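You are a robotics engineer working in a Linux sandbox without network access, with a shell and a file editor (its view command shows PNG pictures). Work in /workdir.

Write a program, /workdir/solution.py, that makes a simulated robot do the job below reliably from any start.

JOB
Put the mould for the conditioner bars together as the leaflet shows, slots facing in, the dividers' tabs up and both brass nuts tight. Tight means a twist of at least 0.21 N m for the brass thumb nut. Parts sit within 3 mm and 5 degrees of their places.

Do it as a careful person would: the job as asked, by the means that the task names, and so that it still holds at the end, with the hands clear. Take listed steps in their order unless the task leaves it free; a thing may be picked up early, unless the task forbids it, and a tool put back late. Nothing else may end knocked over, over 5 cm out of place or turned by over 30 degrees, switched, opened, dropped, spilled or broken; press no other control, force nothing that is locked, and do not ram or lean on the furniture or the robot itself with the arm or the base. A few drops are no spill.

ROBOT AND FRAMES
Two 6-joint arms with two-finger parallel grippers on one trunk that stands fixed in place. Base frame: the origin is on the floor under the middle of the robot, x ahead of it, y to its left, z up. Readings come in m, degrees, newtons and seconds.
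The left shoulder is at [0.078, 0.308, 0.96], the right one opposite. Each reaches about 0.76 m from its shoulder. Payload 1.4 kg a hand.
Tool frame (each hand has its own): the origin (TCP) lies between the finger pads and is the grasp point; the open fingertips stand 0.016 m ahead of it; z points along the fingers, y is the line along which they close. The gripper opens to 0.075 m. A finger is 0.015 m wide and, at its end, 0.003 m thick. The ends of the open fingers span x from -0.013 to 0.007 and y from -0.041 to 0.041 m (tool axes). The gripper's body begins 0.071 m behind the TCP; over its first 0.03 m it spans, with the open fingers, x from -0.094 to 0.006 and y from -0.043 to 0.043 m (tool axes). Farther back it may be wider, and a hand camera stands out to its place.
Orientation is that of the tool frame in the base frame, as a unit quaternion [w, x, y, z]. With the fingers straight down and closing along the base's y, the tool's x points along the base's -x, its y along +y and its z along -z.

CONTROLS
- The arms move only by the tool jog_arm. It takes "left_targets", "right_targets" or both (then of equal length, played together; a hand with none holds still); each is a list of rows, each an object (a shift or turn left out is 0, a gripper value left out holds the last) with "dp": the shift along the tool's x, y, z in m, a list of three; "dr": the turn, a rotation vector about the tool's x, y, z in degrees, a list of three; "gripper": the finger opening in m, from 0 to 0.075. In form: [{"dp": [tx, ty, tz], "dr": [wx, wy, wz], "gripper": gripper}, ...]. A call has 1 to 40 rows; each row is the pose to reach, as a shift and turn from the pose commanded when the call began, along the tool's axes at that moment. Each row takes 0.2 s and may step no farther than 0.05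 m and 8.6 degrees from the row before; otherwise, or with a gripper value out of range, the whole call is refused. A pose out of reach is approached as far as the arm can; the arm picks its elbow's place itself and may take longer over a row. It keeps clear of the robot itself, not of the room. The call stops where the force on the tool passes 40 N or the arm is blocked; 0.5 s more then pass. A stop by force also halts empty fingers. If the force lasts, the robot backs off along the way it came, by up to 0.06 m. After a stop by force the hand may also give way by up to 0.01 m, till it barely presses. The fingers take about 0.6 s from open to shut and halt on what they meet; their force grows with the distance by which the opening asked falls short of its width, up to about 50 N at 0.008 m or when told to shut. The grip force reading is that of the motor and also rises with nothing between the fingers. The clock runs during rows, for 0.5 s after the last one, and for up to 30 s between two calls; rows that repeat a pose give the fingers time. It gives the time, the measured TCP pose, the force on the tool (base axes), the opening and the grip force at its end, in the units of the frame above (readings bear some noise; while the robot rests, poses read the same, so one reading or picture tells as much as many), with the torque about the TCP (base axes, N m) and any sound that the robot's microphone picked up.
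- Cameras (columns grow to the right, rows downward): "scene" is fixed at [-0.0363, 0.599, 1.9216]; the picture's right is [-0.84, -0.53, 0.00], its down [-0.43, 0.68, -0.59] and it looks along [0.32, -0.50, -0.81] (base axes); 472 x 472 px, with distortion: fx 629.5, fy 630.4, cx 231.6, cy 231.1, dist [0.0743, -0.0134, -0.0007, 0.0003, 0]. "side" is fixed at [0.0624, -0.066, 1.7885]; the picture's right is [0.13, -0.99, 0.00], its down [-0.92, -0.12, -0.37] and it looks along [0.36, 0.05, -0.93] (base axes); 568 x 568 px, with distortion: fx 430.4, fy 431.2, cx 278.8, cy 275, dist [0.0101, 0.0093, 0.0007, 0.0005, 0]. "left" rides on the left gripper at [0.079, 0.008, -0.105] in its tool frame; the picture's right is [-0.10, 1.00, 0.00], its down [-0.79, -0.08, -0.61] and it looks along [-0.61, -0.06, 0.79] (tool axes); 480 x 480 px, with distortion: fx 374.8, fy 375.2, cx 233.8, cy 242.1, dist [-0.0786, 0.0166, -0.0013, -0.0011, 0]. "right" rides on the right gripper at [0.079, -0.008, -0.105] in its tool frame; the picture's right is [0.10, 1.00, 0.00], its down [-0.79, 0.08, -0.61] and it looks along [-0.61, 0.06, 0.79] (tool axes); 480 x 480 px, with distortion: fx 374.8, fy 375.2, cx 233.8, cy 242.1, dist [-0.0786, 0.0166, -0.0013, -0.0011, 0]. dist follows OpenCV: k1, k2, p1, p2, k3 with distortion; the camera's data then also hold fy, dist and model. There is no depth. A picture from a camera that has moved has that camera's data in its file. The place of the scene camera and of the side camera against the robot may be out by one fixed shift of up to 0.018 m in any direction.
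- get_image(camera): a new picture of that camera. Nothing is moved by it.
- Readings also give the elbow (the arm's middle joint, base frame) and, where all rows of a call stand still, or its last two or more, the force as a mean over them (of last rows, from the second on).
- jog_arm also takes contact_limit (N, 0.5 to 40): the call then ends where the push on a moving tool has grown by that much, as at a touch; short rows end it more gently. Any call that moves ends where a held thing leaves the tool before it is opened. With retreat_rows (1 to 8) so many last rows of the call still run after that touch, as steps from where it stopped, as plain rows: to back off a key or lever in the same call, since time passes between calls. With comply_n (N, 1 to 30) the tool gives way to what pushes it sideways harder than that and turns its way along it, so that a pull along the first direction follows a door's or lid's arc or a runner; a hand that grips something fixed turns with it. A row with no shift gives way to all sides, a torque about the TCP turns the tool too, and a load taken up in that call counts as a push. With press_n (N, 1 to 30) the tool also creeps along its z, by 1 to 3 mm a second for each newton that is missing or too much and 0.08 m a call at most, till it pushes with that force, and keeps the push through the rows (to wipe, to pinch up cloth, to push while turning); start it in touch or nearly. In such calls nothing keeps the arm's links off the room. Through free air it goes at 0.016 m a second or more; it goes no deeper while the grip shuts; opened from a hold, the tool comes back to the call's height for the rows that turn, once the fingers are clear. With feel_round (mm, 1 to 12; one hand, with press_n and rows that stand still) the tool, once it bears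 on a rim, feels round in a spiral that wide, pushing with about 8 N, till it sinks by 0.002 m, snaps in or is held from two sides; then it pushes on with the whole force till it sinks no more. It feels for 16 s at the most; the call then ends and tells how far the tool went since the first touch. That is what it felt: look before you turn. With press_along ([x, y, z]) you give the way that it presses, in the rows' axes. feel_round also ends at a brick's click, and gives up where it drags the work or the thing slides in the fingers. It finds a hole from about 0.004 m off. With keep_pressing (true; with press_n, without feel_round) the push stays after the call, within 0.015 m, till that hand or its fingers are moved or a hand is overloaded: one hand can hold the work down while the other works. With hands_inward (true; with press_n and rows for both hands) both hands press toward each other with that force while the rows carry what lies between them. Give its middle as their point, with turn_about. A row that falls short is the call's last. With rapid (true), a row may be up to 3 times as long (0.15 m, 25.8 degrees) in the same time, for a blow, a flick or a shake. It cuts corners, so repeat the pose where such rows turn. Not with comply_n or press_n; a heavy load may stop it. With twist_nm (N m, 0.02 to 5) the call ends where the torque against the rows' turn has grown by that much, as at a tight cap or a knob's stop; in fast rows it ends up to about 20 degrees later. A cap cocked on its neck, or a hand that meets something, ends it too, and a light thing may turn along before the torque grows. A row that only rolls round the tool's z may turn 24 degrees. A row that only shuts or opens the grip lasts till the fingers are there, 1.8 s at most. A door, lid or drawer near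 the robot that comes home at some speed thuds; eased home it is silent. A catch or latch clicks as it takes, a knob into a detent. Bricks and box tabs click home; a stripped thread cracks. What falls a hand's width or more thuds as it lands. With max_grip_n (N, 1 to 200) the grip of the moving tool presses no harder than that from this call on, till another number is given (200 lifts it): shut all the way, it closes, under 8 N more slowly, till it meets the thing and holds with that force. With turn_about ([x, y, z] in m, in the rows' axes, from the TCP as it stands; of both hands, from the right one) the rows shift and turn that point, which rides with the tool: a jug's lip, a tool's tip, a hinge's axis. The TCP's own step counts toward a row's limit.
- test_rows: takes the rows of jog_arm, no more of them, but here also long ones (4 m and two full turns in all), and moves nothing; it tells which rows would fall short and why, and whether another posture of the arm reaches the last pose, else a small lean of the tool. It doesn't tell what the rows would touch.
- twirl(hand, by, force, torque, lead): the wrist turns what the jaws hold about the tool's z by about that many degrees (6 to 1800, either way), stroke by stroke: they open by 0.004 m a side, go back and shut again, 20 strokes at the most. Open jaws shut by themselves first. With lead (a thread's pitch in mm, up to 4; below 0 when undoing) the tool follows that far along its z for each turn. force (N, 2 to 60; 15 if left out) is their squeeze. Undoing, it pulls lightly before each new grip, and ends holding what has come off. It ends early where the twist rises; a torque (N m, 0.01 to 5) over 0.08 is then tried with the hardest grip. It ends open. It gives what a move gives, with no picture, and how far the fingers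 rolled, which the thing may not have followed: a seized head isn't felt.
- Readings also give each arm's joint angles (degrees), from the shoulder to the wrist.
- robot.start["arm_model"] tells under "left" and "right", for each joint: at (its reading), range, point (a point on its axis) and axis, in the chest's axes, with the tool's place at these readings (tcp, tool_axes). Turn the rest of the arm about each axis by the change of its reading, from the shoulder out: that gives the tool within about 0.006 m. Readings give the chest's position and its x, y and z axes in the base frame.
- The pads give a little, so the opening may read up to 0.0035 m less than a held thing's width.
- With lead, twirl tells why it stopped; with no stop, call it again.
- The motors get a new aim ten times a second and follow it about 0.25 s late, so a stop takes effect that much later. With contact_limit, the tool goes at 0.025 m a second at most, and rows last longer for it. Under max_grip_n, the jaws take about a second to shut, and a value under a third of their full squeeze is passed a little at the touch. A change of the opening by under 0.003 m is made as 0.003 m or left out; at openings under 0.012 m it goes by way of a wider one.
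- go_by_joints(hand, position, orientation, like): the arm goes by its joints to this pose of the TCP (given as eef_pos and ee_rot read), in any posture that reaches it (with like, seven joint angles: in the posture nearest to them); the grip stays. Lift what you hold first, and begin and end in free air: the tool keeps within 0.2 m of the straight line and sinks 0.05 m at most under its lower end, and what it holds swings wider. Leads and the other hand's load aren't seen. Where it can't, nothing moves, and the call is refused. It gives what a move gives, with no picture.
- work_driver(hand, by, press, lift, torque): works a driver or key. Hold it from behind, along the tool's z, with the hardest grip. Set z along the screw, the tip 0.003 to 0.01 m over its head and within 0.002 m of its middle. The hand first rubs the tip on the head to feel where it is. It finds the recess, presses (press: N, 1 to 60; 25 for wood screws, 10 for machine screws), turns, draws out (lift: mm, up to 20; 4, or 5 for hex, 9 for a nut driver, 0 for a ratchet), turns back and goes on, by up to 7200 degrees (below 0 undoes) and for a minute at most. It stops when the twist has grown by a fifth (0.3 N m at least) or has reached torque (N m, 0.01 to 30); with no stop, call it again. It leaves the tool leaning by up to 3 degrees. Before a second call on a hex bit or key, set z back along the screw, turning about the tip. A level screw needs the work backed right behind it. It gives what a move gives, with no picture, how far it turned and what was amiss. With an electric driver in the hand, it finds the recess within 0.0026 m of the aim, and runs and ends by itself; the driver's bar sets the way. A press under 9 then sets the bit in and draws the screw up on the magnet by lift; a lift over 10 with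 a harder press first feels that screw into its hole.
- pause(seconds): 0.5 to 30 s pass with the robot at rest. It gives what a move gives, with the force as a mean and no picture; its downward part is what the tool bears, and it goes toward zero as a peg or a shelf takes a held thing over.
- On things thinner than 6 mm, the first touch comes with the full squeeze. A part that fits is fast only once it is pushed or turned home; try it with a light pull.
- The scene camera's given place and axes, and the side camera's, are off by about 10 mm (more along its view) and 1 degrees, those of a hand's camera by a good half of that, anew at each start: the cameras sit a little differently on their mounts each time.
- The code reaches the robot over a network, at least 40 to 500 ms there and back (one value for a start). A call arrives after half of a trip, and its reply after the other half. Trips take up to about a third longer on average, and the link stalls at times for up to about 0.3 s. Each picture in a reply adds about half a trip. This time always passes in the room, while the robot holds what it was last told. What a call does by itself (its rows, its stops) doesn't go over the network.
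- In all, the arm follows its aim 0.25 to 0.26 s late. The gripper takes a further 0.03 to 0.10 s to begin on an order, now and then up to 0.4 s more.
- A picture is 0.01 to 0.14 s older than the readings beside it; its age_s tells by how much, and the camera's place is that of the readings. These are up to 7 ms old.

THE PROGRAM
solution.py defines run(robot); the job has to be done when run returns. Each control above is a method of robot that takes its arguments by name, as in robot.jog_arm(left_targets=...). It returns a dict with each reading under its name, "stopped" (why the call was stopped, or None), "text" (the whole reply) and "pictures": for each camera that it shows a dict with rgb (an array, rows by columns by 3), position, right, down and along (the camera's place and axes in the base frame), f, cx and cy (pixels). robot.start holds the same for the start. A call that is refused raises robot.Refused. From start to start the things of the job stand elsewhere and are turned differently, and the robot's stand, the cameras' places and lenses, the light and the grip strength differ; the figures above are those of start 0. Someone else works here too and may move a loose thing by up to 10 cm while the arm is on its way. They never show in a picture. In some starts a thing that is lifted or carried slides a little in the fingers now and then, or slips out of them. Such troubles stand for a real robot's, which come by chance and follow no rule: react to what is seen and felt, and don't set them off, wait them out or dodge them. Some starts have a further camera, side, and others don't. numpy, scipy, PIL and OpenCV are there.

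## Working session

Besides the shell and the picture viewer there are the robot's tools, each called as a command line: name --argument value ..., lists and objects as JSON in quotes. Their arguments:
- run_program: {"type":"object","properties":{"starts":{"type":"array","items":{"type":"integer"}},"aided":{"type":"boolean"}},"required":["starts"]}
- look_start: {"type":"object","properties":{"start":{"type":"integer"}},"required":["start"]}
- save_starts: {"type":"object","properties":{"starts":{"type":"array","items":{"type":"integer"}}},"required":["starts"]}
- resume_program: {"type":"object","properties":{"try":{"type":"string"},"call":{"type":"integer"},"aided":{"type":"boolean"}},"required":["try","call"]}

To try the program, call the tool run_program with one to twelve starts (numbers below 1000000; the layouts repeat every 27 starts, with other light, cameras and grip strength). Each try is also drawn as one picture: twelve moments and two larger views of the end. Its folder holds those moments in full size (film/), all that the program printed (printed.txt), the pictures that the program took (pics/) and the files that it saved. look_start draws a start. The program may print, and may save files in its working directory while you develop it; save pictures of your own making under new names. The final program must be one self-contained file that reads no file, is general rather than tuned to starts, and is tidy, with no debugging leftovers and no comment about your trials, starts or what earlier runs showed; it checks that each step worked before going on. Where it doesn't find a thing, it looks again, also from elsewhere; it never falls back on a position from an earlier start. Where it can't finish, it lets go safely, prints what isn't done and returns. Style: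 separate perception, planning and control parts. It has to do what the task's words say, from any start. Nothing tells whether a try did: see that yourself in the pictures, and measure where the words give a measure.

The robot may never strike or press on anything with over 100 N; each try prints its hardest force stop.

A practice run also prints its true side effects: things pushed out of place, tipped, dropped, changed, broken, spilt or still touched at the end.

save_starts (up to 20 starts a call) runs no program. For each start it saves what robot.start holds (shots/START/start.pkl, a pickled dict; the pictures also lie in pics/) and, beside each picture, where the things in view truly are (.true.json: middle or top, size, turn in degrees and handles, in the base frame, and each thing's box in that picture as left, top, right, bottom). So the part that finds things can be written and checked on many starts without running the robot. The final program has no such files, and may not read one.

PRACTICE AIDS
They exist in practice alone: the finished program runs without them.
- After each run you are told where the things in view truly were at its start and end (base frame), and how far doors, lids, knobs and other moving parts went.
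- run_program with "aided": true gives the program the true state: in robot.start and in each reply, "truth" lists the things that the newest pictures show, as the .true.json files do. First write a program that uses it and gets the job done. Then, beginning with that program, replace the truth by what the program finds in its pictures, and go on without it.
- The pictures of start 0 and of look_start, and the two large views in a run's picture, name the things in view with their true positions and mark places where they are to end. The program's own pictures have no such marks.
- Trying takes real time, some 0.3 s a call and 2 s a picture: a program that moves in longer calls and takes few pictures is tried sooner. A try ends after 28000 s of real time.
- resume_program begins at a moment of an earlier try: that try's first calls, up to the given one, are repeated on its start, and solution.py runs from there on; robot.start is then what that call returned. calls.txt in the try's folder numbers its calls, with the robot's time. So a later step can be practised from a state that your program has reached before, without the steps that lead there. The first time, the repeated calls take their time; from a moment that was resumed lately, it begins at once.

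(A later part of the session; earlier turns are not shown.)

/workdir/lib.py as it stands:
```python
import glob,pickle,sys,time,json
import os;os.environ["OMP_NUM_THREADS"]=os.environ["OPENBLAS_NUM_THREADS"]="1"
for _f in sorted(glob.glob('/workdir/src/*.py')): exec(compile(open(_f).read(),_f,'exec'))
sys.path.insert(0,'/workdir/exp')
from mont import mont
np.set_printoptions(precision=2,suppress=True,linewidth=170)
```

```bash
cd /workdir; cat src/c_picture.py
```

```text
# ======================================================================================
# Perception: pictures and materials
# ======================================================================================

def blur(image, sigma):
    return cv2.GaussianBlur(image, (0, 0), sigma)


def sample(image, pixels, outside=0.0):
    """Bilinear values of an image at pixel positions (... x 2) of any shape."""
    flat = pixels.reshape(-1, 2).astype(np.float32)
    grid = np.resize(flat, (len(flat) // 1024 + 1, 1024, 2))
    values = cv2.remap(image, grid, None, cv2.INTER_LINEAR, borderValue=(outside,) * 4)
    return values.reshape((-1,) + image.shape[2:])[:len(flat)].reshape(
        pixels.shape[:-1] + image.shape[2:])


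def above(value, threshold, softness):
    """A soft step from 0 to 1."""
    return np.clip(0.5 + (value - threshold) / (2 * softness), 0, 1)


def chroma(rgb):
    """The logarithms of red over green and of blue over green."""
    logs = np.log(rgb + 4)
    return logs[..., 0] - logs[..., 1], logs[..., 2] - logs[..., 1]


def white_samples(rgb):
    """The chroma of some of the bright, nearly grey pixels."""
    small = cv2.resize(rgb, (60, 60), interpolation=cv2.INTER_AREA).astype(np.float32)
    red, blue = chroma(small)
    grey = ((small[..., 1] > 0.65 * np.percentile(small[..., 0], 92))
            & (abs(red - 0.04) < 0.12) & (abs(blue + 0.08) < 0.2))
    return np.c_[red[grey], blue[grey]]


class Picture:
    """A hand camera's picture, with the state of the arm that took it."""

    def __init__(self, shot, hand, joints, lag, opening, slot, white):
        self.rgb = shot["rgb"].astype(np.float32)
        self.focal = np.array([shot["f"], shot.get("fy", shot["f"])])
        self.centre = np.array([shot["cx"], shot["cy"]])
        self.distortion = np.array(shot.get("dist", np.zeros(5)), float)
        self.size = np.array(self.rgb.shape[1::-1])
        self.hand, self.joints, self.lag, self.opening = hand, joints, lag, opening
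        self.slot, self.other_hand = slot, []
        self.materials, shade = self._classify(white)
        # For fitting: glancing light makes brown wood and brass look like the boards, and
        # the granite's border is sharpest in its shade.
        self.tones = dict(self.materials, **{
            name: np.minimum(self.materials[name] + 0.4 * self.materials["board"], 1)
            for name in ("brown", "brass")})
        self.borders = dict(self.tones, granite=shade)

    def _classify(self, white):
        """For each material, how much each pixel looks like it, and how dark it is (0 to 1)."""
        soft = blur(self.rgb, 1.0)
        red, blue = chroma(soft)
        red, blue = red - float(white[0]), blue - float(white[1])
        light = soft.mean(2) / np.percentile(soft[..., 0], 92)
        wood = red + 0.3 * blue - 0.12 * (light - 0.5)
        warm = above(-blue, 0.2, 0.06) * above(red, 0.13, 0.04)
        grey = above(-abs(blur(red, 1.5)), -0.12, 0.04) * above(-abs(blur(blue, 1.5)), -0.2, 0.06)
        speckle = blur(np.sqrt(cv2.cornerMinEigenVal(light, 7).clip(0)), 2.5)
        shade = cv2.morphologyEx(light, cv2.MORPH_OPEN, np.ones((5, 5)))
        rosy = above(red + blue, 0.2, 0.08)
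        golden = above(-red - 0.36 * blue, 0.0, 0.04)
        glare = above(soft[..., 0], 245, 6)
        green = above(-red - 0.1 * blue, 0.02, 0.08) * above(-blue, 0.2, 0.08) * (1 - glare)
        materials = {
            "pink": rosy * above(red, 0.22, 0.06),
            "green": green,
            "brass": golden * above(red + glare, 0.08, 0.04) * above(-blue, 0.55 - 0.1 * glare, 0.1),
            "brown": warm * above(wood, 0.165, 0.04) * above(red, 0.24, 0.04) * (1 - rosy),
            "board": warm * above(-wood, -0.19, 0.04) * (1 - golden) * above(light, 0.3, 0.05),
            "dark": (above(-light, -0.44, 0.08) * above(red, -0.14, 0.04) * (1 - green)
                     * above(0.9 * (0.32 - light).clip(0) - red, -0.11, 0.04)),
            "granite": grey * above(-shade, -0.62, 0.12) * above(speckle, 0.009, 0.003),
        }
        return materials, above(-light, -0.65, 0.25)

    def project(self, points):
        """Pixels of points given in the camera's frame; far outside for those out of sight."""
        plane = points[..., :2] / np.maximum(points[..., 2:], 1e-6)
        plane = np.clip(plane, -1.5, 1.5)
        return self._distort(plane) * self.focal + self.centre

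    def pixels_per_metre(self, points):
        """The Jacobian of the projection at each point."""
        pixels = self.project(points)
        return np.stack([(self.project(points + 1e-5 * axis) - pixels) / 1e-5
                         for axis in (X, Y, Z)], -1)

    def rays(self, pixels):
        """Unit directions, in the camera's frame, of pixels."""
        wanted = (pixels - self.centre) / self.focal
        plane = wanted
        for _ in range(5):
            plane = plane + wanted - self._distort(plane)
        return unit(np.concatenate([plane, np.ones_like(plane[..., :1])], -1))

    def _distort(self, plane):
        k1, k2, p1, p2, _ = self.distortion
        x, y = plane[..., 0], plane[..., 1]
        r2 = x * x + y * y
        gain = 1 + k1 * r2 + k2 * r2 * r2
        return np.stack([x * gain + 2 * p1 * x * y + p2 * (r2 + 2 * x * x),
                         y * gain + p1 * (r2 + 2 * y * y) + 2 * p2 * x * y], -1)

    def shows(self, pixels, margin=6):
        return ((pixels > margin) & (pixels < self.size - 1 - margin)).all(-1)


def silhouette(picture, placed, margin=0):
    """Mask of the pixels that shapes, with their poses in the camera's frame, cover."""
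    mask = np.zeros(picture.size[::-1], np.uint8)
    for shape, frame in placed:
        for solid in shape.solids:
            corners = carry(frame, solid.corners)
            if corners[:, 2].min() > -0.05 and corners[:, 2].max() > 0.01:
                pixels = np.rint(picture.project(corners)).astype(np.int32)
                cv2.fillConvexPoly(mask, cv2.convexHull(pixels), 1)
    return cv2.dilate(mask, np.ones((2 * margin + 1,) * 2, np.uint8)) > 0


def cast(placed, rays):
    """For rays from the origin, the range to the first solid and that solid's material.

    placed lists shapes with their poses in the frame of the rays.
    """
    ranges = np.full(len(rays), np.inf)
    materials = np.full(len(rays), "", dtype="U8")
    for shape, frame in placed:
        eye = -frame[:3, 3] @ frame[:3, :3]
        local = rays @ frame[:3, :3]
        for solid in shape.solids:
            reach = length(solid.centre - eye) ** 2 - solid.radius ** 2
            near = np.flatnonzero(local @ (solid.centre - eye) > (np.sqrt(reach) if reach > 0 else -1))
            if not len(near):
                continue
            slope = local[near] @ solid.planes[:, :3].T + 1e-12
            crossing = -(solid.planes[:, :3] @ eye + solid.planes[:, 3]) / slope
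            enter = np.where(slope < 0, crossing, -np.inf).max(1)
            leave = np.where(slope > 0, crossing, np.inf).min(1)
            hit = (enter < leave) & (enter > 0) & (enter < ranges[near])
            ranges[near[hit]], materials[near[hit]] = enter[hit], solid.material
    return ranges, materials


# ======================================================================================
# Perception: fitting a shape to a picture
# ======================================================================================

@dataclass
class Outline:
    """The visible edge points of a shape in a picture."""
    pixels: np.ndarray
    normals: np.ndarray
    motion: np.ndarray      # pixels per unit of the shape's twist, in the camera's axes
    inward: np.ndarray      # +1 or -1 where only that side is of the shape's material, else 0


@dataclass
class Fit:
    frame: np.ndarray           # the shape's pose in the camera's frame
    information: np.ndarray     # inverse covariance that the picture adds to that pose
    count: int                  # edge points in sight
    edges: float                # share of them that lie on an edge of the picture
    contrast: float             # how well the outline parts the shape's colour from others
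    surprise: float             # distance from the prior, in standard deviations
    colour: float = 0.0         # share of the visible faces that have the shape's colour


def convincing(fit):
    """Whether a fit shows that the part is there."""
    return (fit is not None and fit.count >= 25 and fit.edges > 0.42 and fit.colour > 0.4
            and fit.surprise < 5.5)


def merit(fit):
    """How well a fit explains its picture, from about -0.5 to 1."""
    return (fit.edges + fit.colour + fit.contrast - 1.0) / 2 - 0.004 * fit.surprise ** 2


def most_telling(design, count):
    """Picks rows of a design matrix so that no direction is left to a few of them."""
    if len(design) <= count:
        return np.arange(len(design))
    scaled = design * np.repeat([3 * MM, 2 * DEG], 3)
    leverage = (scaled @ np.linalg.inv(scaled.T @ scaled / len(scaled) + np.eye(6)) * scaled).sum(1)
    chances = leverage + 0.1 * leverage.mean()
    for _ in range(3):
        chances = np.minimum(chances * count / chances.sum(), 1)
    return np.flatnonzero(np.diff(np.floor(np.cumsum(chances)), prepend=0))


def trace(picture, shape, frame, others, most=240):
    """The outline of a shape at a pose in the camera's frame, with others in the way."""
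    turn = frame[:3, :3]
    points = carry(frame, shape.points)
    facing = [-(unit(points) * (normals @ turn.T)).sum(1)
              for normals in (shape.normals_a, shape.normals_b)]
    bend = (shape.normals_a * shape.normals_b).sum(1)
    rounded = (bend > 0.9) & (bend < 0.9999)
    chosen = np.where(rounded, facing[0] * facing[1] < 0, np.maximum(*facing) > 0.06)
    chosen = np.flatnonzero(chosen & picture.shows(picture.project(points)))
    points = points[chosen]
    pixels = picture.project(points)
    per_metre = picture.pixels_per_metre(points)
    along = np.einsum("nij,nj->ni", per_metre, shape.tangents[chosen] @ turn.T)
    normals = unit(along[:, ::-1] * (1, -1))
    motion = np.concatenate([per_metre, np.cross((points - frame[:3, 3])[:, None], per_metre)], -1)
    design = np.einsum("ni,nij->nj", normals, motion)
    foreshortening = length(along) * points[:, 2] / picture.focal[0]
    keep = np.flatnonzero(foreshortening > (np.arange(len(points)) * 0.618034) % 1 * 0.8 + 0.1)
    keep = keep[most_telling(design[keep], 3 * most)]
    placed = others + [(shape, frame)]
    keep = keep[cast(placed, unit(points[keep]))[0] > length(points[keep]) - 0.8 * MM]
    keep = keep[most_telling(design[keep], most)]
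    beside = pixels[keep] + np.array([2.5, -2.5])[:, None, None] * normals[keep]
    rays = picture.rays(beside).reshape(-1, 3)
    own = (cast(placed, rays)[1] == shape.material).reshape(2, -1)
    covered = (cast(others, rays)[0].reshape(2, -1) < length(points[keep]) - 4 * MM).any(0)
    keep, own = keep[~covered], own[:, ~covered]
    return Outline(pixels[keep], normals[keep], motion[keep], own[0] * 1.0 - own[1])


def search(score, spread, rounds, count=700):
    """Maximises a score of whitened parameters, with a unit normal prior, by shrinking clouds.

    score takes the candidates and the present cloud's root covariance.
    """
    mean, root = np.zeros(len(spread)), spread
    for _ in range(rounds):
        cloud = mean + RANDOM.standard_normal((count, len(mean))) @ root.T
        cloud[0] = mean
        order = np.argsort((cloud ** 2).sum(1) / 2 - score(cloud, root))
        elite = cloud[order[:count // 25]]
        mean = cloud[order[0]]
        scatter = (elite - mean).T @ (elite - mean) / len(elite)
        root = np.linalg.cholesky(0.8 * scatter + 0.12 * root @ root.T)
    return mean


def align_by_colour(picture, material, outline, root, offset):
    """A coarse twist that lays the outline on the border of the material's colour."""
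    border = np.flatnonzero(outline.inward)
    border = border[np.linspace(0, len(border) - 1, min(len(border), 90)).astype(int)]
    motion = outline.motion[border] @ root
    inward = outline.normals[border] * outline.inward[border, None]
    pixels = outline.pixels[border] - motion @ offset
    layers = {width: blur(picture.tones[material], width) for width in (1, 2, 4, 8)}

    def score(cloud, cloud_root):
        stray = np.sqrt(((motion @ cloud_root) ** 2).sum((1, 2)).mean())
        width = max(w for w in layers if w <= max(stray / 3, 1))
        moved = pixels + np.einsum("nij,cj->cni", motion, cloud)
        step = (sample(layers[width], moved + (width + 1) * inward)
                - sample(layers[width], moved - (width + 1) * inward))
        return 120 * step.mean(1)

    return search(score, 1.4 * np.eye(6), 9)


def edge_profiles(picture, material, outline, reach):
    """Across each edge point, in half pixels: the picture's gradient, and the colour's step."""
    offsets = np.arange(-2 * reach - 4, 2 * reach + 5) / 2
    tangents = outline.normals[:, ::-1] * (1, -1)
    grid = (outline.pixels[:, None, None] + offsets[:, None, None] * outline.normals[:, None, None]
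            + np.arange(-3, 3.1, 1.5)[:, None] * tangents[:, None, None])
    grid = np.clip(grid, 0, picture.size - 1)
    colours = sample(picture.rgb, grid).mean(2)
    change = colours[:, 6:-2] - colours[:, 2:-6] + colours[:, 5:-3] - colours[:, 3:-5]
    grey = change.mean(2)
    gradient = np.sqrt(grey ** 2 + 0.5 * ((change - grey[..., None]) ** 2).sum(2)) / 1.5
    share = sample(picture.borders[material], grid).mean(2)
    return gradient, (share[:, 8:] - share[:, :-8]) * outline.inward[:, None]


def align_by_edges(picture, material, outline, root, offset):
    """A twist, good to about a pixel, that lays the outline on the picture's edges."""
    motion = np.einsum("ni,nij->nj", outline.normals, outline.motion) @ root
    stray = np.sqrt((motion ** 2).sum(1)).max()
    reach = int(np.clip(3 * stray, 4, 16))
    gradient, step = edge_profiles(picture, material, outline, reach)
    response = gradient / (gradient + 14) + 0.6 * step
    response = np.pad(response - response.mean(1, keepdims=True), ((0, 0), (1, 1)))
    rows = np.arange(len(motion))

    def score(cloud, _):
        columns = np.rint(2 * ((cloud - offset) @ motion.T + reach)).astype(int) + 1
        return min(1.0, 120 / len(rows)) * response[
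            rows, np.clip(columns, 0, response.shape[1] - 1)].sum(1)

    narrow = np.linalg.inv(np.eye(6) / 2 + motion.T @ motion / len(rows) / (reach / 2.5) ** 2)
    return search(lambda cloud, r: score(cloud + offset, r) - cloud @ offset,
                  np.linalg.cholesky(narrow), 7) + offset


def nearest_edges(picture, material, outline):
    """For each edge point, the offset of the picture's edge near it and that edge's weight."""
    reach = 3
    gradient, step = edge_profiles(picture, material, outline, reach)
    offsets = np.arange(-2 * reach, 2 * reach + 1) / 2
    inner = gradient[:, 1:-1]
    peaks = (inner >= gradient[:, :-2]) & (inner > gradient[:, 2:])
    merit = peaks * np.sqrt(inner) * np.exp(-offsets[1:-1] ** 2 / 6) * (1 + step[:, 1:-1].clip(0))
    best = merit.argmax(1) + 1
    before, peak, after = (gradient[np.arange(len(best)), best + k] for k in (-1, 0, 1))
    fraction = np.clip((before - after) / np.minimum(2 * (before + after - 2 * peak), -1e-6), -1, 1)
    return offsets[best] + fraction / 2, (merit.max(1) > 0) * above(peak, 11, 7)


def colour_share(picture, shape, frame, others):
    """The share of a shape's visible area that has its material's colour."""
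    mask = silhouette(picture, [(shape, frame)]).astype(np.uint8)
    pixels = np.argwhere(cv2.erode(mask, np.ones((3, 3), np.uint8)))[:, ::-1]
    pixels = pixels[RANDOM.permutation(len(pixels))[:400]]
    rays = picture.rays(pixels)
    ranges, materials = cast([(shape, frame)], rays)
    seen = pixels[(materials == shape.material) & (cast(others, rays)[0] > ranges)]
    return picture.tones[shape.material][seen[:, 1], seen[:, 0]].mean() if len(seen) else 0.0


def fit_outline(picture, material, tracer, frame, covariance):
    """Fits a pose, given its prior in the camera's frame and what traces the outline at a pose.

    Gives None if little of the outline shows.
    """
    root = np.linalg.cholesky(covariance)
    offset = np.zeros(6)
    outline = tracer(frame)
    for _ in range(2):
        if (np.count_nonzero(outline.inward) < 10
                or ((outline.motion @ root) ** 2).sum((1, 2)).mean() < 4 ** 2):
            break
        before, offset = offset, align_by_colour(picture, material, outline, root, offset)
        jump = length(outline.motion @ root @ (offset - before)).mean()
        outline = tracer(twisted(frame, root @ offset))
        if jump < 8:
            break
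    if len(outline.pixels) < 12:
        return None
    offset = align_by_edges(picture, material, outline, root, offset)
    for _ in range(2):
        outline = tracer(twisted(frame, root @ offset))
        if len(outline.pixels) < 12:
            return None
        motion = np.einsum("ni,nij->nj", outline.normals, outline.motion)
        misses, strengths = nearest_edges(picture, material, outline)
        design, wanted = motion @ root, misses + motion @ root @ offset
        for scale in (1.5, 1.0, 0.7, 0.7, 0.7):
            errors = wanted - design @ offset
            weights = strengths / (1 + (errors / scale) ** 2) ** 2
            weights *= min(1.0, 50 / max(weights.sum(), 1)) / 0.6 ** 2
            offset = np.linalg.solve(np.eye(6) + design.T * weights @ design,
                                     design.T * weights @ wanted)
    step = edge_profiles(picture, material, outline, 0)[1][:, 0]
    return Fit(twisted(frame, root @ offset), motion.T * weights @ motion, len(errors),
               edges=(strengths * (abs(errors) < 1.0)).mean(),
               contrast=step.sum() / max(np.count_nonzero(outline.inward), 1),
               surprise=length(offset))


def fit_shape(picture, shape, frame, covariance, others, attempts=1):
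    """The best of some fits; the search is random, and ends once it repeats its best answer."""
    fits = []
    for _ in range(attempts):
        fit = fit_outline(picture, shape.material, lambda at: trace(picture, shape, at, others),
                          frame, covariance)
        if fit is None:
            break
        fit.colour = colour_share(picture, shape, fit.frame, others)
        fits = sorted(fits + [fit], key=merit, reverse=True)
        if len(fits) > 1 and fits[0].edges > 0.6:
            gap = twist_between(fits[0].frame, fits[1].frame)
            if gap @ fits[0].information @ gap < 20:
                break
    return fits[0] if fits else None


def trace_fingers(picture, tool):
    """The silhouette of both fingers, for the tool's pose in the camera's frame."""
    points, tangents, inward = [], [], []
    for s in (-1, 1):
        corners = (FINGER_OUTLINE * MM + picture.opening / 2 * Y) * (1, s, 1)
        for start, end, count in zip(corners, corners[1:], (30, 5, 3, 16, 20)):
            points += [start + (end - start) * t for t in np.linspace(0, 1, count + 4)[2:-2]]
            tangents += [end - start] * count
            inward += [s] * count
    points = carry(tool, np.array(points))
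    pixels, per_metre = picture.project(points), picture.pixels_per_metre(points)
    along = np.einsum("nij,nj->ni", per_metre, np.array(tangents) @ tool[:3, :3].T)
    lever = points - tool[:3, 3]
    motion = np.concatenate([per_metre, np.cross(lever[:, None], per_metre)], -1)
    keep = picture.shows(pixels)
    return Outline(pixels[keep], unit(along[:, ::-1] * (1, -1))[keep], motion[keep],
                   -np.array(inward, float)[keep])
```

```bash
cd /workdir; cat src/d_estimate.py
```

```text
# ======================================================================================
# Perception: the joint estimate of arms, cameras and parts
# ======================================================================================

PLAY = np.array([0.16, 0.1, 0.1, 0.1, 0.15, 0.12]) * DEG
JOINT_NOISE = np.array([0.07, 0.1, 0.1, 0.12, 0.12, 0.12]) * DEG
PICTURE_SLOTS = 30


def nominal_eye(hand):
    """A hand camera's designed pose in its tool frame."""
    eye = pose((0.0793, -0.0079, -0.1045), rot(np.array([-30.55, -27.75, 81.12]) * DEG))
    if hand == "left":
        eye = np.diag([1.0, -1, 1, 1]) @ eye @ np.diag([-1.0, 1, 1, 1])
    return eye


def spread(shift, turn):
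    """Covariance of a twist from standard deviations in millimetres and degrees."""
    return np.diag(np.r_[np.broadcast_to(shift, 3) * MM, np.broadcast_to(turn, 3) * DEG] ** 2)


def error_prior(kinematics):
    """Mean and covariance of an arm's joint offsets, its flex and the shift of its stand.

    Together they turn the tool by degrees, but hardly shift it in the middle of its reach.
    """
    joints = np.array([0, 30, 82, 68, 90, 0]) * DEG
    tool, axes, points = kinematics.chain(joints)
    lever = np.cross(axes, tool[:3, 3] - points).T
    mix = np.vstack([np.eye(12), -np.hstack([lever, lever * kinematics.gravity_torque(joints)])])
    mean = np.array([0, -1.5, 0, 0, 0, 0, 0, 0.1, 0.03, 0.3, 0.2, 0]) * DEG
    doubt = np.array([0.9, 1.4, 2, 4.2, 2, 3.3, 1e-3, 0.07, 0.07, 0.3, 0.4, 0.3]) * DEG
    return mix @ mean, mix * doubt ** 2 @ mix.T + np.diag([0] * 12 + [(2.5 * MM) ** 2] * 3)


def lever_matrix(offset):
    """Takes a twist about one point to the same twist about that point plus an offset."""
    return np.block([[np.eye(3), -skew(offset)], [np.zeros((3, 3)), np.eye(3)]])


def both(rotation):
    """Turns a twist."""
    return np.kron(np.eye(2), rotation[:3, :3])


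@dataclass(eq=False)
class Body:
    """A part. Its pose is kept in its parent's frame: the room (None), a hand or the base."""
    shape: Shape
    frame: np.ndarray
    block: slice
    parent: object = None
    in_holder: bool = False
    seat: np.ndarray = None     # its place on the base, once it has been put there
    tight: bool = False


class TrueKinematics(Kinematics):
    """An arm with its errors. Both its readings and its real joints must keep their limits."""

    def __init__(self, hand):
        super().__init__(hand)
        self.nominal = Kinematics(hand)

    def room(self, q):
        return np.minimum(super().room(q), self.nominal.room(self.nominal.solve(self.tool(q))))


class ArmState:
    """What is known of one arm. Its slices point into the estimate's state."""

    def __init__(self, hand, grow):
        self.nominal = Kinematics(hand)         # for joint angles as read
        self.kinematics = TrueKinematics(hand)  # for true joint angles
        self.eye = nominal_eye(hand)
        self.mount = grow(spread(6, 0.7))
        first = grow(*error_prior(self.nominal)[::-1]).start
        self.offsets, self.flex = slice(first, first + 6), slice(first + 6, first + 12)
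        self.stand = slice(first + 12, first + 15)
        self.play = grow(np.diag(PLAY / 2) ** 2, PLAY)
        self.noise = grow(np.diag(JOINT_NOISE) ** 2)
        self.joints, self.lag, self.opening = None, np.zeros(6), 0.075
        self.whites, self.shifts = [], []


class Estimate:
    """An extended Kalman filter over the arms' errors, the camera mounts and the parts.

    A joint's true angle is its reading plus an offset, flex under the arm's weight, play
    that trails its last motion, and a rest that changes as it moves. Each of the latest
    pictures keeps its own copy of that rest. An arm's stand may be shifted, too.
    """

    def __init__(self):
        self.values, self.covariance = np.zeros(0), np.zeros((0, 0))
        self.bodies, self.spare_blocks, self.taken = [], [], 0
        self.arms = {hand: ArmState(hand, self._grow) for hand in HANDS}
        self.slots = [self._grow(np.zeros((6, 6))) for _ in range(PICTURE_SLOTS)]
        self._correct(0 * self.values)

    def _grow(self, covariance, mean=0.0):
        start, size = len(self.values), len(covariance)
        self.values = np.r_[self.values, mean + np.zeros(size)]
        self.covariance = np.pad(self.covariance, (0, size))
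        self.covariance[start:, start:] = covariance
        return slice(start, start + size)

    def _restate(self, block, jacobian, added):
        """Makes a block a linear function of the state, plus noise."""
        rows = jacobian @ self.covariance
        self.covariance[block], self.covariance[:, block] = rows, rows.T
        self.covariance[block, block] = rows @ jacobian.T + added

    def _select(self, block, matrix=np.eye(6)):
        out = np.zeros((6, len(self.values)))
        out[:, block] = matrix
        return out

    # ---- arms and cameras

    def note_joints(self, hand, joints):
        """Follows an arm to new readings of its joints."""
        arm = self.arms[hand]
        if arm.joints is not None:
            change = joints - arm.joints
            arm.lag = np.clip(arm.lag - np.where(abs(change) > 0.1 * DEG, change, 0) / PLAY, -1, 1)
            kept = np.exp(-abs(change) / (3 * DEG) - length(change) / (30 * DEG))
            self.values[arm.noise] *= kept
            self._restate(arm.noise, self._select(arm.noise, np.diag(kept)),
                          np.diag((1 - kept ** 2) * JOINT_NOISE ** 2))
        arm.joints = joints

    def joint_errors(self, hand, joints, lag, noise):
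        arm, values = self.arms[hand], self.values
        return (values[arm.offsets] + values[arm.flex] * arm.kinematics.gravity_torque(joints)
                + values[arm.play] * lag + values[noise])

    def _tool(self, hand, picture=None, about=None):
        """A tool's true pose, now or at a picture, and its twist's Jacobian about a point."""
        arm = self.arms[hand]
        joints, lag, noise = ((picture.joints, picture.lag, picture.slot)
                              if picture and picture.hand == hand else (arm.joints, arm.lag, arm.noise))
        tool, axes, points = arm.kinematics.chain(joints + self.joint_errors(hand, joints, lag, noise))
        if about is None:
            return tool, None
        screws = np.vstack([np.cross(axes, about - points).T, axes.T])
        jacobian = self._select(arm.offsets, screws) + self._select(noise, screws)
        jacobian[:, arm.flex] = screws * arm.kinematics.gravity_torque(joints)
        jacobian[:, arm.play] = screws * lag
        jacobian[:3, arm.stand] = np.eye(3)
        return tool, jacobian

    def tool(self, hand):
        return self._tool(hand)[0]

    def camera(self, picture):
        return self._tool(picture.hand, picture)[0] @ self.arms[picture.hand].eye

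    def add_picture(self, hand, shot):
        """Makes a Picture of a camera's reply.

        Its place gives the joints afresh, but for a fixed shift against the arm's readings.
        """
        arm = self.arms[hand]
        given = pose(shot["position"], np.column_stack([shot["right"], shot["down"], shot["along"]]))
        tool = given @ inverse(nominal_eye(hand))
        arm.shifts.append(arm.nominal.tool(arm.joints)[:3, 3] - tool[:3, 3])
        joints = arm.nominal.solve(shifted(tool, np.median(arm.shifts, 0)))
        if abs(joints - arm.joints).max() < 3 * DEG:
            self.note_joints(hand, joints)
        slot = self.slots[self.taken % PICTURE_SLOTS]
        self.taken += 1
        self.values[slot] = self.values[arm.noise]
        self._restate(slot, self._select(arm.noise), 0.1 * np.diag(JOINT_NOISE) ** 2)
        if len(arm.whites) < 12:
            arm.whites.append(white_samples(shot["rgb"]))
        whites = np.vstack(arm.whites + [[(0.04, -0.1)]])
        picture = Picture(shot, hand, arm.joints, arm.lag, arm.opening, slot, np.median(whites, 0))
        if length(self.tool(other(hand))[:3, 3] - self.tool(hand)[:3, 3]) < 0.3:
            picture.other_hand = self.hand_shapes(other(hand))
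        return picture

    def hand_shapes(self, hand):
        """A hand's pieces with their poses in the room."""
        arm, tool = self.arms[hand], self.tool(hand)
        return [(shape, tool @ frame) for shape, frame in hand_pieces(arm.eye, arm.opening)]

    # ---- parts

    def _parent(self, parent, picture=None, about=None):
        if parent is None:
            return pose(), np.zeros((6, len(self.values)))
        if parent in HANDS:
            return self._tool(parent, picture, about)
        return self.where(parent), None if about is None else self._jacobian(parent, picture, about)

    def where(self, body, picture=None):
        """A part's pose in the room."""
        return self._parent(body.parent, picture)[0] @ body.frame

    def _jacobian(self, body, picture, about):
        parent, jacobian = self._parent(body.parent, picture, about)
        own = lever_matrix(about - (parent @ body.frame)[:3, 3]) @ both(parent)
        return jacobian + self._select(body.block, own)

    def add_body(self, shape, frame, covariance):
        block = self.spare_blocks.pop() if self.spare_blocks else self._grow(covariance)
        body = Body(shape, frame, block)
        self.bodies.append(body)
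        self.assume(body, None, frame, covariance)
        return body

    def forget(self, body):
        self.bodies.remove(body)
        self.spare_blocks.append(body.block)

    def assume(self, body, parent, frame, covariance):
        """Starts afresh with a part's pose in a parent's frame."""
        body.parent, body.frame = parent, frame
        self._restate(body.block, np.zeros((6, len(self.values))), covariance)

    def reparent(self, body, parent):
        """Lets a part ride with another parent from now on."""
        world = self.where(body)
        frame, jacobian = self._parent(parent, None, world[:3, 3])
        relative = both(frame).T @ (self._jacobian(body, None, world[:3, 3]) - jacobian)
        self._restate(body.block, relative, 0)
        body.parent, body.frame = parent, inverse(frame) @ world

    def loosen(self, body, covariance):
        """Allows for a part having moved, along its parent's axes."""
        self.covariance[body.block, body.block] += covariance

    def _correct(self, change):
        self.values += change
        for arm in self.arms.values():
            arm.eye = twisted(arm.eye, change[arm.mount])
            arm.kinematics.origin = arm.nominal.origin + self.values[arm.stand]
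            arm.kinematics.limits = arm.nominal.limits + self.values[arm.offsets]
        for body in self.bodies:
            body.frame = twisted(body.frame, change[body.block])

    def snapshot(self):
        """What restore needs to take back the measurements accepted from now on."""
        return (self.values.copy(), self.covariance.copy(), [arm.eye for arm in self.arms.values()],
                [(body, body.frame) for body in self.bodies])

    def restore(self, snapshot):
        self.values, self.covariance = snapshot[0].copy(), snapshot[1].copy()
        for arm, eye in zip(self.arms.values(), snapshot[2]):
            arm.eye = eye
        for body, frame in snapshot[3]:
            body.frame = frame
        self._correct(0 * self.values)

    # ---- measurements

    def gripper(self, picture):
        """The fingers and the palm, with their poses in a picture's camera frame."""
        eye = self.arms[picture.hand].eye
        return [(shape, inverse(eye) @ frame) for shape, frame in hand_pieces(eye, picture.opening)[:3]]

    def scenery(self, picture, without=None):
        """The gripper and the parts, with their poses in a picture's camera frame."""
        to_camera = inverse(self.camera(picture))
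        placed = self.gripper(picture) + [(shape, to_camera @ frame) for shape, frame in picture.other_hand]
        for body in self.bodies:
            frame = to_camera @ self.where(body, picture)
            placed += [(body.shape, frame)] * (body is not without) + [(HOLDER, frame)] * body.in_holder
        return placed

    def relative(self, picture, body):
        """A part's pose in a picture's camera frame, and the Jacobian of its twist there.

        In place of a part, None stands for the camera's own tool.
        """
        arm = self.arms[picture.hand]
        tool = self._tool(picture.hand, picture)[0]
        camera = tool @ arm.eye
        world = self.where(body, picture) if body else tool
        point = world[:3, 3]
        jacobian = -self._select(arm.mount, lever_matrix(point - camera[:3, 3]) @ both(tool))
        if body:
            jacobian += (self._jacobian(body, picture, point)
                         - self._tool(picture.hand, picture, point)[1])
        return inverse(camera) @ world, both(camera).T @ jacobian

    def _prior(self, jacobian):
        return jacobian @ self.covariance @ jacobian.T + spread(0.15, 0.1)

    def fit(self, picture, body, attempts=1):
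        """Fits a part to a picture, without changing the estimate."""
        frame, jacobian = self.relative(picture, body)
        return fit_shape(picture, body.shape, frame, self._prior(jacobian),
                         self.scenery(picture, body), attempts)

    def fit_fingers(self, picture):
        frame, jacobian = self.relative(picture, None)
        return fit_outline(picture, "dark", lambda at: trace_fingers(picture, at), frame,
                           self._prior(jacobian))

    def accept(self, picture, body, fit):
        """Takes a fit into the estimate."""
        frame, jacobian = self.relative(picture, body)
        prior = self._prior(jacobian)
        gain = self.covariance @ jacobian.T @ np.linalg.inv(prior)
        target = twisted(frame, jacobian @ gain @ twist_between(frame, fit.frame))
        self._correct(gain @ twist_between(frame, fit.frame))
        self._correct(gain @ twist_between(self.relative(picture, body)[0], target))
        posterior = np.linalg.solve(np.eye(6) + prior @ fit.information, prior)
        self.covariance -= gain @ (prior - posterior) @ gain.T
        self.covariance = (self.covariance + self.covariance.T) / 2
```

```bash
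cd /workdir; cat src/e_detect.py; cat ev.sh lg.sh ck.py
```

```text
# ======================================================================================
# Perception: finding parts anywhere on the table
# ======================================================================================

class Grid:
    """A raster over the table; rows run along x and columns along y."""

    def __init__(self, cell, low=(0.18, -0.80), high=(0.88, 0.66)):
        self.cell, self.low = cell, np.array(low)
        self.shape = tuple(np.ceil((np.array(high) - low) / cell).astype(int))
        self.points = np.stack(np.indices(self.shape), -1) * cell + self.low

    def index(self, points):
        """Row and column of the cell that each point lies over."""
        cells = np.rint((points[..., :2] - self.low) / self.cell).astype(int)
        return cells[..., 0].clip(0, self.shape[0] - 1), cells[..., 1].clip(0, self.shape[1] - 1)

    def fill(self, image, corners, value):
        """Paints the convex outline of points into a raster."""
        cells = np.rint((corners[:, 1::-1] - self.low[::-1]) / self.cell * 16).astype(np.int32)
        cv2.fillConvexPoly(image, cv2.convexHull(cells), value, cv2.LINE_8, 4)


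MAP = Grid(2.5 * MM)
FLIP_X, FLIP_Z = turns(0, np.pi), turns(2, np.pi)
UPRIGHT, ON_BACK, ON_FACE = np.eye(3), turns(0, np.pi / 2), turns(0, -np.pi / 2)

# The ways in which each shape can rest on a level surface, in groups that look alike from afar.
RESTS = {
    BASE: [[UPRIGHT]],
    SIDE: [[UPRIGHT, FLIP_Z], [ON_BACK, FLIP_Z @ ON_BACK, ON_FACE, FLIP_Z @ ON_FACE]],
    WALL: [[UPRIGHT], [ON_BACK, FLIP_Z @ ON_BACK]],
    DIVIDER: [[UPRIGHT], [ON_BACK], [FLIP_Z @ ON_BACK]],
    BAR: [[UPRIGHT, FLIP_X, ON_BACK, ON_FACE]],
    NUT: [[UPRIGHT, FLIP_X] + [turns(2, yaw * DEG) @ turns(1, tilt * DEG)
                               for tilt in (53, 90) for yaw in range(0, 360, 30)]],
}


def resting(shape, rotation, centre, level):
    """The pose of a shape, turned so, with its middle over a point and its foot on a level."""
    return pose(np.r_[centre[:2] - (rotation @ shape.centre)[:2],
                      level - (shape.corners @ rotation[2]).min()], rotation)


def plan_view(picture, camera, layers, z):
    """A picture's layers as they fall on a level plane over the table."""
    coarse = MAP.points[::4, ::4]
    points = carry(inverse(camera), np.dstack([coarse, np.full(coarse.shape[:2], z)]))
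    pixels = picture.project(points).astype(np.float32)
    pixels = cv2.warpAffine(pixels, np.diag([4.0, 4.0, 1])[:2], MAP.shape[::-1],
                            borderValue=(-1e4, -1e4))
    return cv2.remap(layers, pixels, None, cv2.INTER_LINEAR)


class Evidence:
    """For each spot over the table, the share of pictures that show a material there.

    Parts that are known already explain their own colour, and hide what lies behind them.
    """

    def __init__(self, estimate, pictures, material, likely=1.0):
        self.views, self.levels, self.likely = [], {}, likely
        for picture in pictures:
            colour = picture.materials[material]
            known = estimate.scenery(picture)[3:]
            explained = silhouette(picture, [k for k in known if k[0].material == material], 2)
            clear = ~silhouette(picture, estimate.gripper(picture), 6) & ~explained
            clear &= ~silhouette(picture, known) | (colour > 0.5)
            self.views.append((picture, estimate.camera(picture),
                               np.dstack([colour * clear, clear]).astype(np.float32)))

    def sums(self, z):
        return sum(plan_view(*view, z) for view in self.views)

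    def at(self, z):
        key = round(z / (4 * MM))
        if key not in self.levels:
            sums = self.sums(key * 4 * MM)
            self.levels[key] = self.likely * sums[..., 0] / (sums[..., 1] + 0.3)
        return self.levels[key]


def footprint_kernel(shape, rotation, height):
    """Weights that favour a shape's section at a height over its foot, and not its surround."""
    half = int((shape.radius + 16 * MM) / MAP.cell)
    fine = (np.stack(np.indices((4 * half + 2,) * 2), -1) - 2 * half - 0.5) * MAP.cell / 2
    points = carry(inverse(resting(shape, rotation, np.zeros(2), 0)),
                   np.dstack([fine, np.full(fine.shape[:2], height)]))
    inside = np.minimum.reduce([solid.depth(points) for solid in shape.solids
                                if solid.material == shape.material]) < 0.5 * MM
    if shape is BASE:
        inside &= shape.depth(points + 3 * MM * Z) > 0
    inside = cv2.resize(inside.astype(np.float32), (2 * half + 1,) * 2, interpolation=cv2.INTER_AREA)
    grown = [cv2.dilate(inside, np.ones((k, k), np.uint8)) > 0.1 for k in (3, 9)]
    surround = grown[1] & ~grown[0]
    return (inside / inside.sum() - 0.6 * surround / surround.sum()).astype(np.float32)


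def candidates(evidence, shape, rotation, level, count):
    """The best matches of a resting shape as (score, middle, yaw)."""
    tall = np.ptp(shape.corners @ rotation[2])
    heights = ([(SLAB_TOP - 1) * MM] if shape is BASE else [0.7 * tall] if tall < 0.025
               else [0.028, 0.016, 0.042])
    layers = [evidence.at(level + height) for height in heights]
    rows, columns = np.nonzero(np.min(layers, 0) > 0.25)
    if not len(rows):
        return []
    kernel = footprint_kernel(shape, rotation, heights[0])
    half = len(kernel) // 2
    window = np.s_[max(rows.min() - half, 0):rows.max() + half,
                   max(columns.min() - half, 0):columns.max() + half]
    layer = np.mean(layers, 0)[window]
    yaws = [0] if shape is NUT else np.arange(0, 180, 3 if shape.radius > 0.1 else 6)
    spins = [cv2.getRotationMatrix2D((half, half), float(yaw), 1) for yaw in yaws]
    scores = [cv2.filter2D(layer, -1, cv2.warpAffine(kernel, spin, kernel.shape),
                           borderType=cv2.BORDER_CONSTANT) for spin in spins]
    best, found = np.max(scores, 0), []
    for _ in range(count):
        row, column = np.unravel_index(best.argmax(), best.shape)
        found.append((best[row, column], MAP.points[window][row, column],
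                      yaws[np.argmax([s[row, column] for s in scores])] * DEG))
        cv2.circle(best, (int(column), int(row)), 9, -1.0, -1)
    return found


class Finder:
    """Finds parts in sets of pictures and enters them in the estimate."""

    def __init__(self, estimate):
        self.estimate = estimate
        self.boards = np.zeros(MAP.shape, bool)
        self.likely = np.ones(MAP.shape, np.float32)

    def map_boards(self, pictures):
        """Notes where the wooden boards lie; parts are looked for on and around them."""
        sums = Evidence(self.estimate, pictures, "board").sums(BOARD_Z)
        wood = (sums[..., 0] > 0.5 * sums[..., 1]) & (sums[..., 1] > 0.5)
        wood = cv2.morphologyEx(wood.astype(np.uint8), cv2.MORPH_OPEN, np.ones((7, 7), np.uint8))
        count, labels = cv2.connectedComponents(cv2.dilate(wood, np.ones((13, 13), np.uint8)))
        boards = np.zeros(MAP.shape, np.uint8)
        for label in range(1, count):
            points = MAP.points[(labels == label) & (wood > 0)].astype(np.float32)
            if len(points) * MAP.cell ** 2 > 0.012:
                MAP.fill(boards, cv2.boxPoints(cv2.minAreaRect(points)), 1)
        self.boards = boards > 0
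        if boards.any():
            MAP.fill(boards, MAP.points[self.boards], 1)
            distance = cv2.distanceTransform(1 - boards, cv2.DIST_L2, 3) * MAP.cell
            self.likely = above(-distance, -0.17, 0.05).astype(np.float32)

    def support(self, shape, rotation, centre):
        """The level that a shape's middle rests over, and whether it may straddle an edge."""
        points = carry(resting(shape, rotation, centre, 0), shape.skin)
        share = self.boards[MAP.index(points)].mean()
        return TABLE_Z + (BOARD_Z - TABLE_Z) * above(share, 0.45, 0.25), 0.01 < share < 0.99

    def best_views(self, body, pictures, count):
        """The pictures that show the most of a part."""
        def size(picture):
            frame = self.estimate.relative(picture, body)[0]
            points = carry(frame, body.shape.skin[::len(body.shape.skin) // 60])
            points = points[picture.shows(picture.project(points))]
            clear = cast(self.estimate.scenery(picture, body), unit(points))[0] > length(points)
            return (1 / length(points[clear])).sum()

        sizes = np.array([size(picture) for picture in pictures])
        return [pictures[k] for k in np.argsort(-sizes)[:count] if sizes[k] > 0.2 * sizes.max()]

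    def confirm(self, body, pictures):
        """Takes a part's convincing fits into the estimate; gives the mean merit of all fits."""
        merits, weights = [0.0], [5.0]
        for picture in pictures:
            fit = self.estimate.fit(picture, body, attempts=2 if body.shape.radius > 0.1 else 1)
            if convincing(fit):
                self.estimate.accept(picture, body, fit)
            if fit:
                merits.append(max(merit(fit), 0))
                weights.append(np.sqrt(fit.count) * 4)
        return np.average(merits, weights=weights)

    def best_pose(self, body, guesses, pictures):
        """Tries (pose, covariance) guesses for a part; gives the best one's merit and its guess."""
        saved = self.estimate.snapshot()
        merits = np.zeros(len(guesses))
        alive = range(len(guesses))
        for views, survivors in ((1, 6), (4, 1))[len(guesses) <= 6:]:
            self.estimate.assume(body, None, *guesses[alive[0]])
            chosen = self.best_views(body, pictures, views)
            for k in alive:
                self.estimate.assume(body, None, *guesses[k])
                merits[k] = self.confirm(body, chosen) - 0.01 * (k > 0)
                self.estimate.restore(saved)
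            alive = sorted(alive, key=lambda k: -merits[k])[:survivors]
        return merits[alive[0]], guesses[alive[0]]

    def guesses(self, shape, rotations, centre, yaw):
        """Poses, with their covariances, for a shape that rests about there."""
        out = []
        for rotation in rotations:
            rotation = turns(2, yaw) @ rotation
            level, straddles = self.support(shape, rotation, centre)
            if shape is BASE:
                level, covariance = TABLE_Z, spread((25, 25, 0.3), (0.05, 0.05, 4))
            elif shape is NUT:
                lying = abs(rotation[2, 2]) < 0.9
                lean = 9 if straddles else 4 if lying else 2
                covariance = spread((4, 4, 3 if straddles else 1.5), (lean, lean, 14))
            else:
                lean = 8 if shape is BAR else 4
                covariance = spread((4, 4, 3), (lean, lean, 4)) if straddles else spread((4, 4, 1), (1, 1, 4))
                covariance[:3, :3] += np.outer(rotation[:, 0], rotation[:, 0]) * (0.1 * shape.radius) ** 2
            out.append((resting(shape, rotation, centre, level), covariance))
        return out

    def find(self, shape, pictures, wanted=1, least=0.33):
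        """Enters instances of a shape that the estimate doesn't hold yet, and gives them."""
        found = []
        level = TABLE_Z if shape is BASE else BOARD_Z - 2 * MM
        for bar, groups in ((0.5, RESTS[shape][:1]), (least, RESTS[shape])):
            while len(found) < wanted:
                evidence = Evidence(self.estimate, pictures, shape.material, self.likely)
                options = [(rotations, centre, yaw) for rotations in groups
                           for score, centre, yaw in candidates(evidence, shape, rotations[0], level, 4)
                           if score > 0.1]
                body = self.best_option(shape, options, pictures, bar)
                if body is None:
                    break
                found.append(body)
        return found

    def best_option(self, shape, options, pictures, least):
        """Enters the best of some (rotations, middle, yaw) at which a shape may rest."""
        body = self.estimate.add_body(shape, pose(), spread(1, 1))
        best_merit, best = least, None
        for rotations, centre, yaw in options:
            body.in_holder = shape is DIVIDER and rotations[0] is UPRIGHT
            quality, guess = self.best_pose(body, self.guesses(shape, rotations, centre, yaw), pictures)
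            if quality > best_merit:
                best_merit, best = quality, (guess, body.in_holder)
            if best_merit > 0.5:
                break
        if best is None:
            self.estimate.forget(body)
            return None
        self.estimate.assume(body, None, *best[0])
        body.in_holder = best[1]
        self.confirm(body, self.best_views(body, pictures, 5))
        return body

    def refine(self, body, pictures):
        """Takes in a part's clearest fits first, since each narrows the search for the next."""
        waiting = list(pictures)
        for least in (0.8, 0.72, 0.6):
            for picture in list(waiting):
                fit = self.estimate.fit(picture, body, attempts=5)
                if convincing(fit) and fit.edges > least:
                    self.estimate.accept(picture, body, fit)
                    waiting.remove(picture)
        return [picture for picture in pictures if picture not in waiting]

    def find_base(self, pictures):
        """Finds the base in its clearest picture; the other pictures then set both arms right."""
        def area(picture):
            return Evidence(self.estimate, [picture], BASE.material).sums(BOARD_Z)[..., 0].sum()

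        def score(picture):
            evidence = Evidence(self.estimate, [picture], BASE.material)
            return max([0] + [match[0] for match in candidates(evidence, BASE, UPRIGHT, TABLE_Z, 1)])

        for first in sorted(sorted(pictures, key=area)[-10:], key=score, reverse=True)[:5]:
            saved = self.estimate.snapshot()
            for base in self.find(BASE, [first], least=0.42):
                views = self.best_views(base, [p for p in pictures if p is not first], 14)
                used = self.refine(base, views)
                if all(sum(p.hand == hand for p in used) > sum(p.hand == hand for p in views) / 2
                       for hand in HANDS):
                    return base
                self.estimate.restore(saved)
                self.estimate.forget(base)
        return None

    def find_again(self, base, pictures):
        """Finds the base after it has moved, with all that stands on it; tells whether it did."""
        estimate = self.estimate
        mould = [body for body in estimate.bodies if base in (body, body.parent)]
        estimate.bodies = [body for body in estimate.bodies if body not in mould]
        twins = self.find(BASE, pictures, least=0.2)
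        estimate.bodies += mould
        for twin in twins:
            estimate.forget(twin)
            turn = wrap(heading(twin.frame) - heading(base.frame), np.pi) + heading(base.frame)
            estimate.assume(base, None, pose(np.r_[twin.frame[:2, 3], TABLE_Z], turns(2, turn)),
                            spread((4, 4, 0.3), (0.05, 0.05, 2)))
            return len(self.refine(base, pictures)) > 1
        return False
#!/bin/bash
# events of a run: ev.sh 019_start0
grep -E "^\[[0-9]+\] (DRAG|PICK|PUT_DOWN|HAND_OVER|PRINT|TIGHTEN|SITED|PUSH_HOME|DESCENDED|SEARCH|SURVEY|NUDGE|RAKE)|REPLY|Traceback" runs/$1/log.txt | sed -E 's/ +/ /g; s/\. / /g; s/\.\]/]/g; s/\[ /[/g' | cut -c1-${2:-150}
#!/bin/bash
# lg.sh run from to [width]
awk -v a=$2 -v b=$3 '{n=substr($1,2,length($1)-2)+0; if(n>=a&&n<=b)print}' runs/$1/log.txt | grep -v CHECKPOINT | sed -E 's/ +/ /g; s/\. / /g; s/\.\]/]/g; s/\[ /[/g; s/ \]/]/g; s/-0 /0 /g; s/ d \[[^]]*\] miss \[[^]]*\]//' | cut -c1-${4:-170}
from lib import *
exec(open('/workdir/exp/harness.py').read())
class R: 
    n=0;truth=None
_ROBOT[0]=R();_LOG[0]=sys.stdout
SH={s.name:s for s in (BASE,SIDE,WALL,DIVIDER,BAR,NUT,HOLDER,PALM)}
def ov(run,n,scale=1.5,draw=True):
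    shot,placed=_U(open(f'/workdir/runs/{run}/ov/{n:03d}.pkl','rb')).load()
    pic=Picture(shot,'left',None,None,0,None,np.median(np.vstack([white_samples(shot['rgb']),[(.04,-.1)]]),0));placed=[(FINGERS[i] if s=='finger' else SH[s],f) for s,i,f in placed]
    im=(255*(pic.rgb[...,::-1]/255)**.75).astype('u1');im=cv2.resize(im,None,fx=scale,fy=scale,interpolation=cv2.INTER_CUBIC)
    for i,(s,f) in enumerate(placed):
        if length(f[:3,3])>.45 or not draw: continue
        for u in trace(pic,s,f,placed[:i]+placed[i+1:],most=400).pixels: cv2.circle(im,tuple(np.rint(((u+.5)*scale-.5)*16).astype(int)),11,(0,255,0),-1,cv2.LINE_AA,4)
    cv2.putText(im,str(n),(5,20),0,.7,(0,255,255),2)
    return im,pic,placed
def ovs(run,ns,cols=3,scale=1.,file='/workdir/v/a.png',draw=True):
    ims=[ov(run,n,scale,draw)[0] for n in ns];ims+=[0*ims[0]]*(-len(ims)%cols)
    cv2.imwrite(file,np.vstack([np.hstack(ims[i:i+cols]) for i in range(0,len(ims),cols)]))
if __name__=='__main__':
    ns=list(map(int,sys.argv[2:]));ovs(sys.argv[1],ns,min(len(ns),2 if len(ns) in(2,4) else 3),{1:2,2:1.4,4:1.2}.get(len(ns),1))
```

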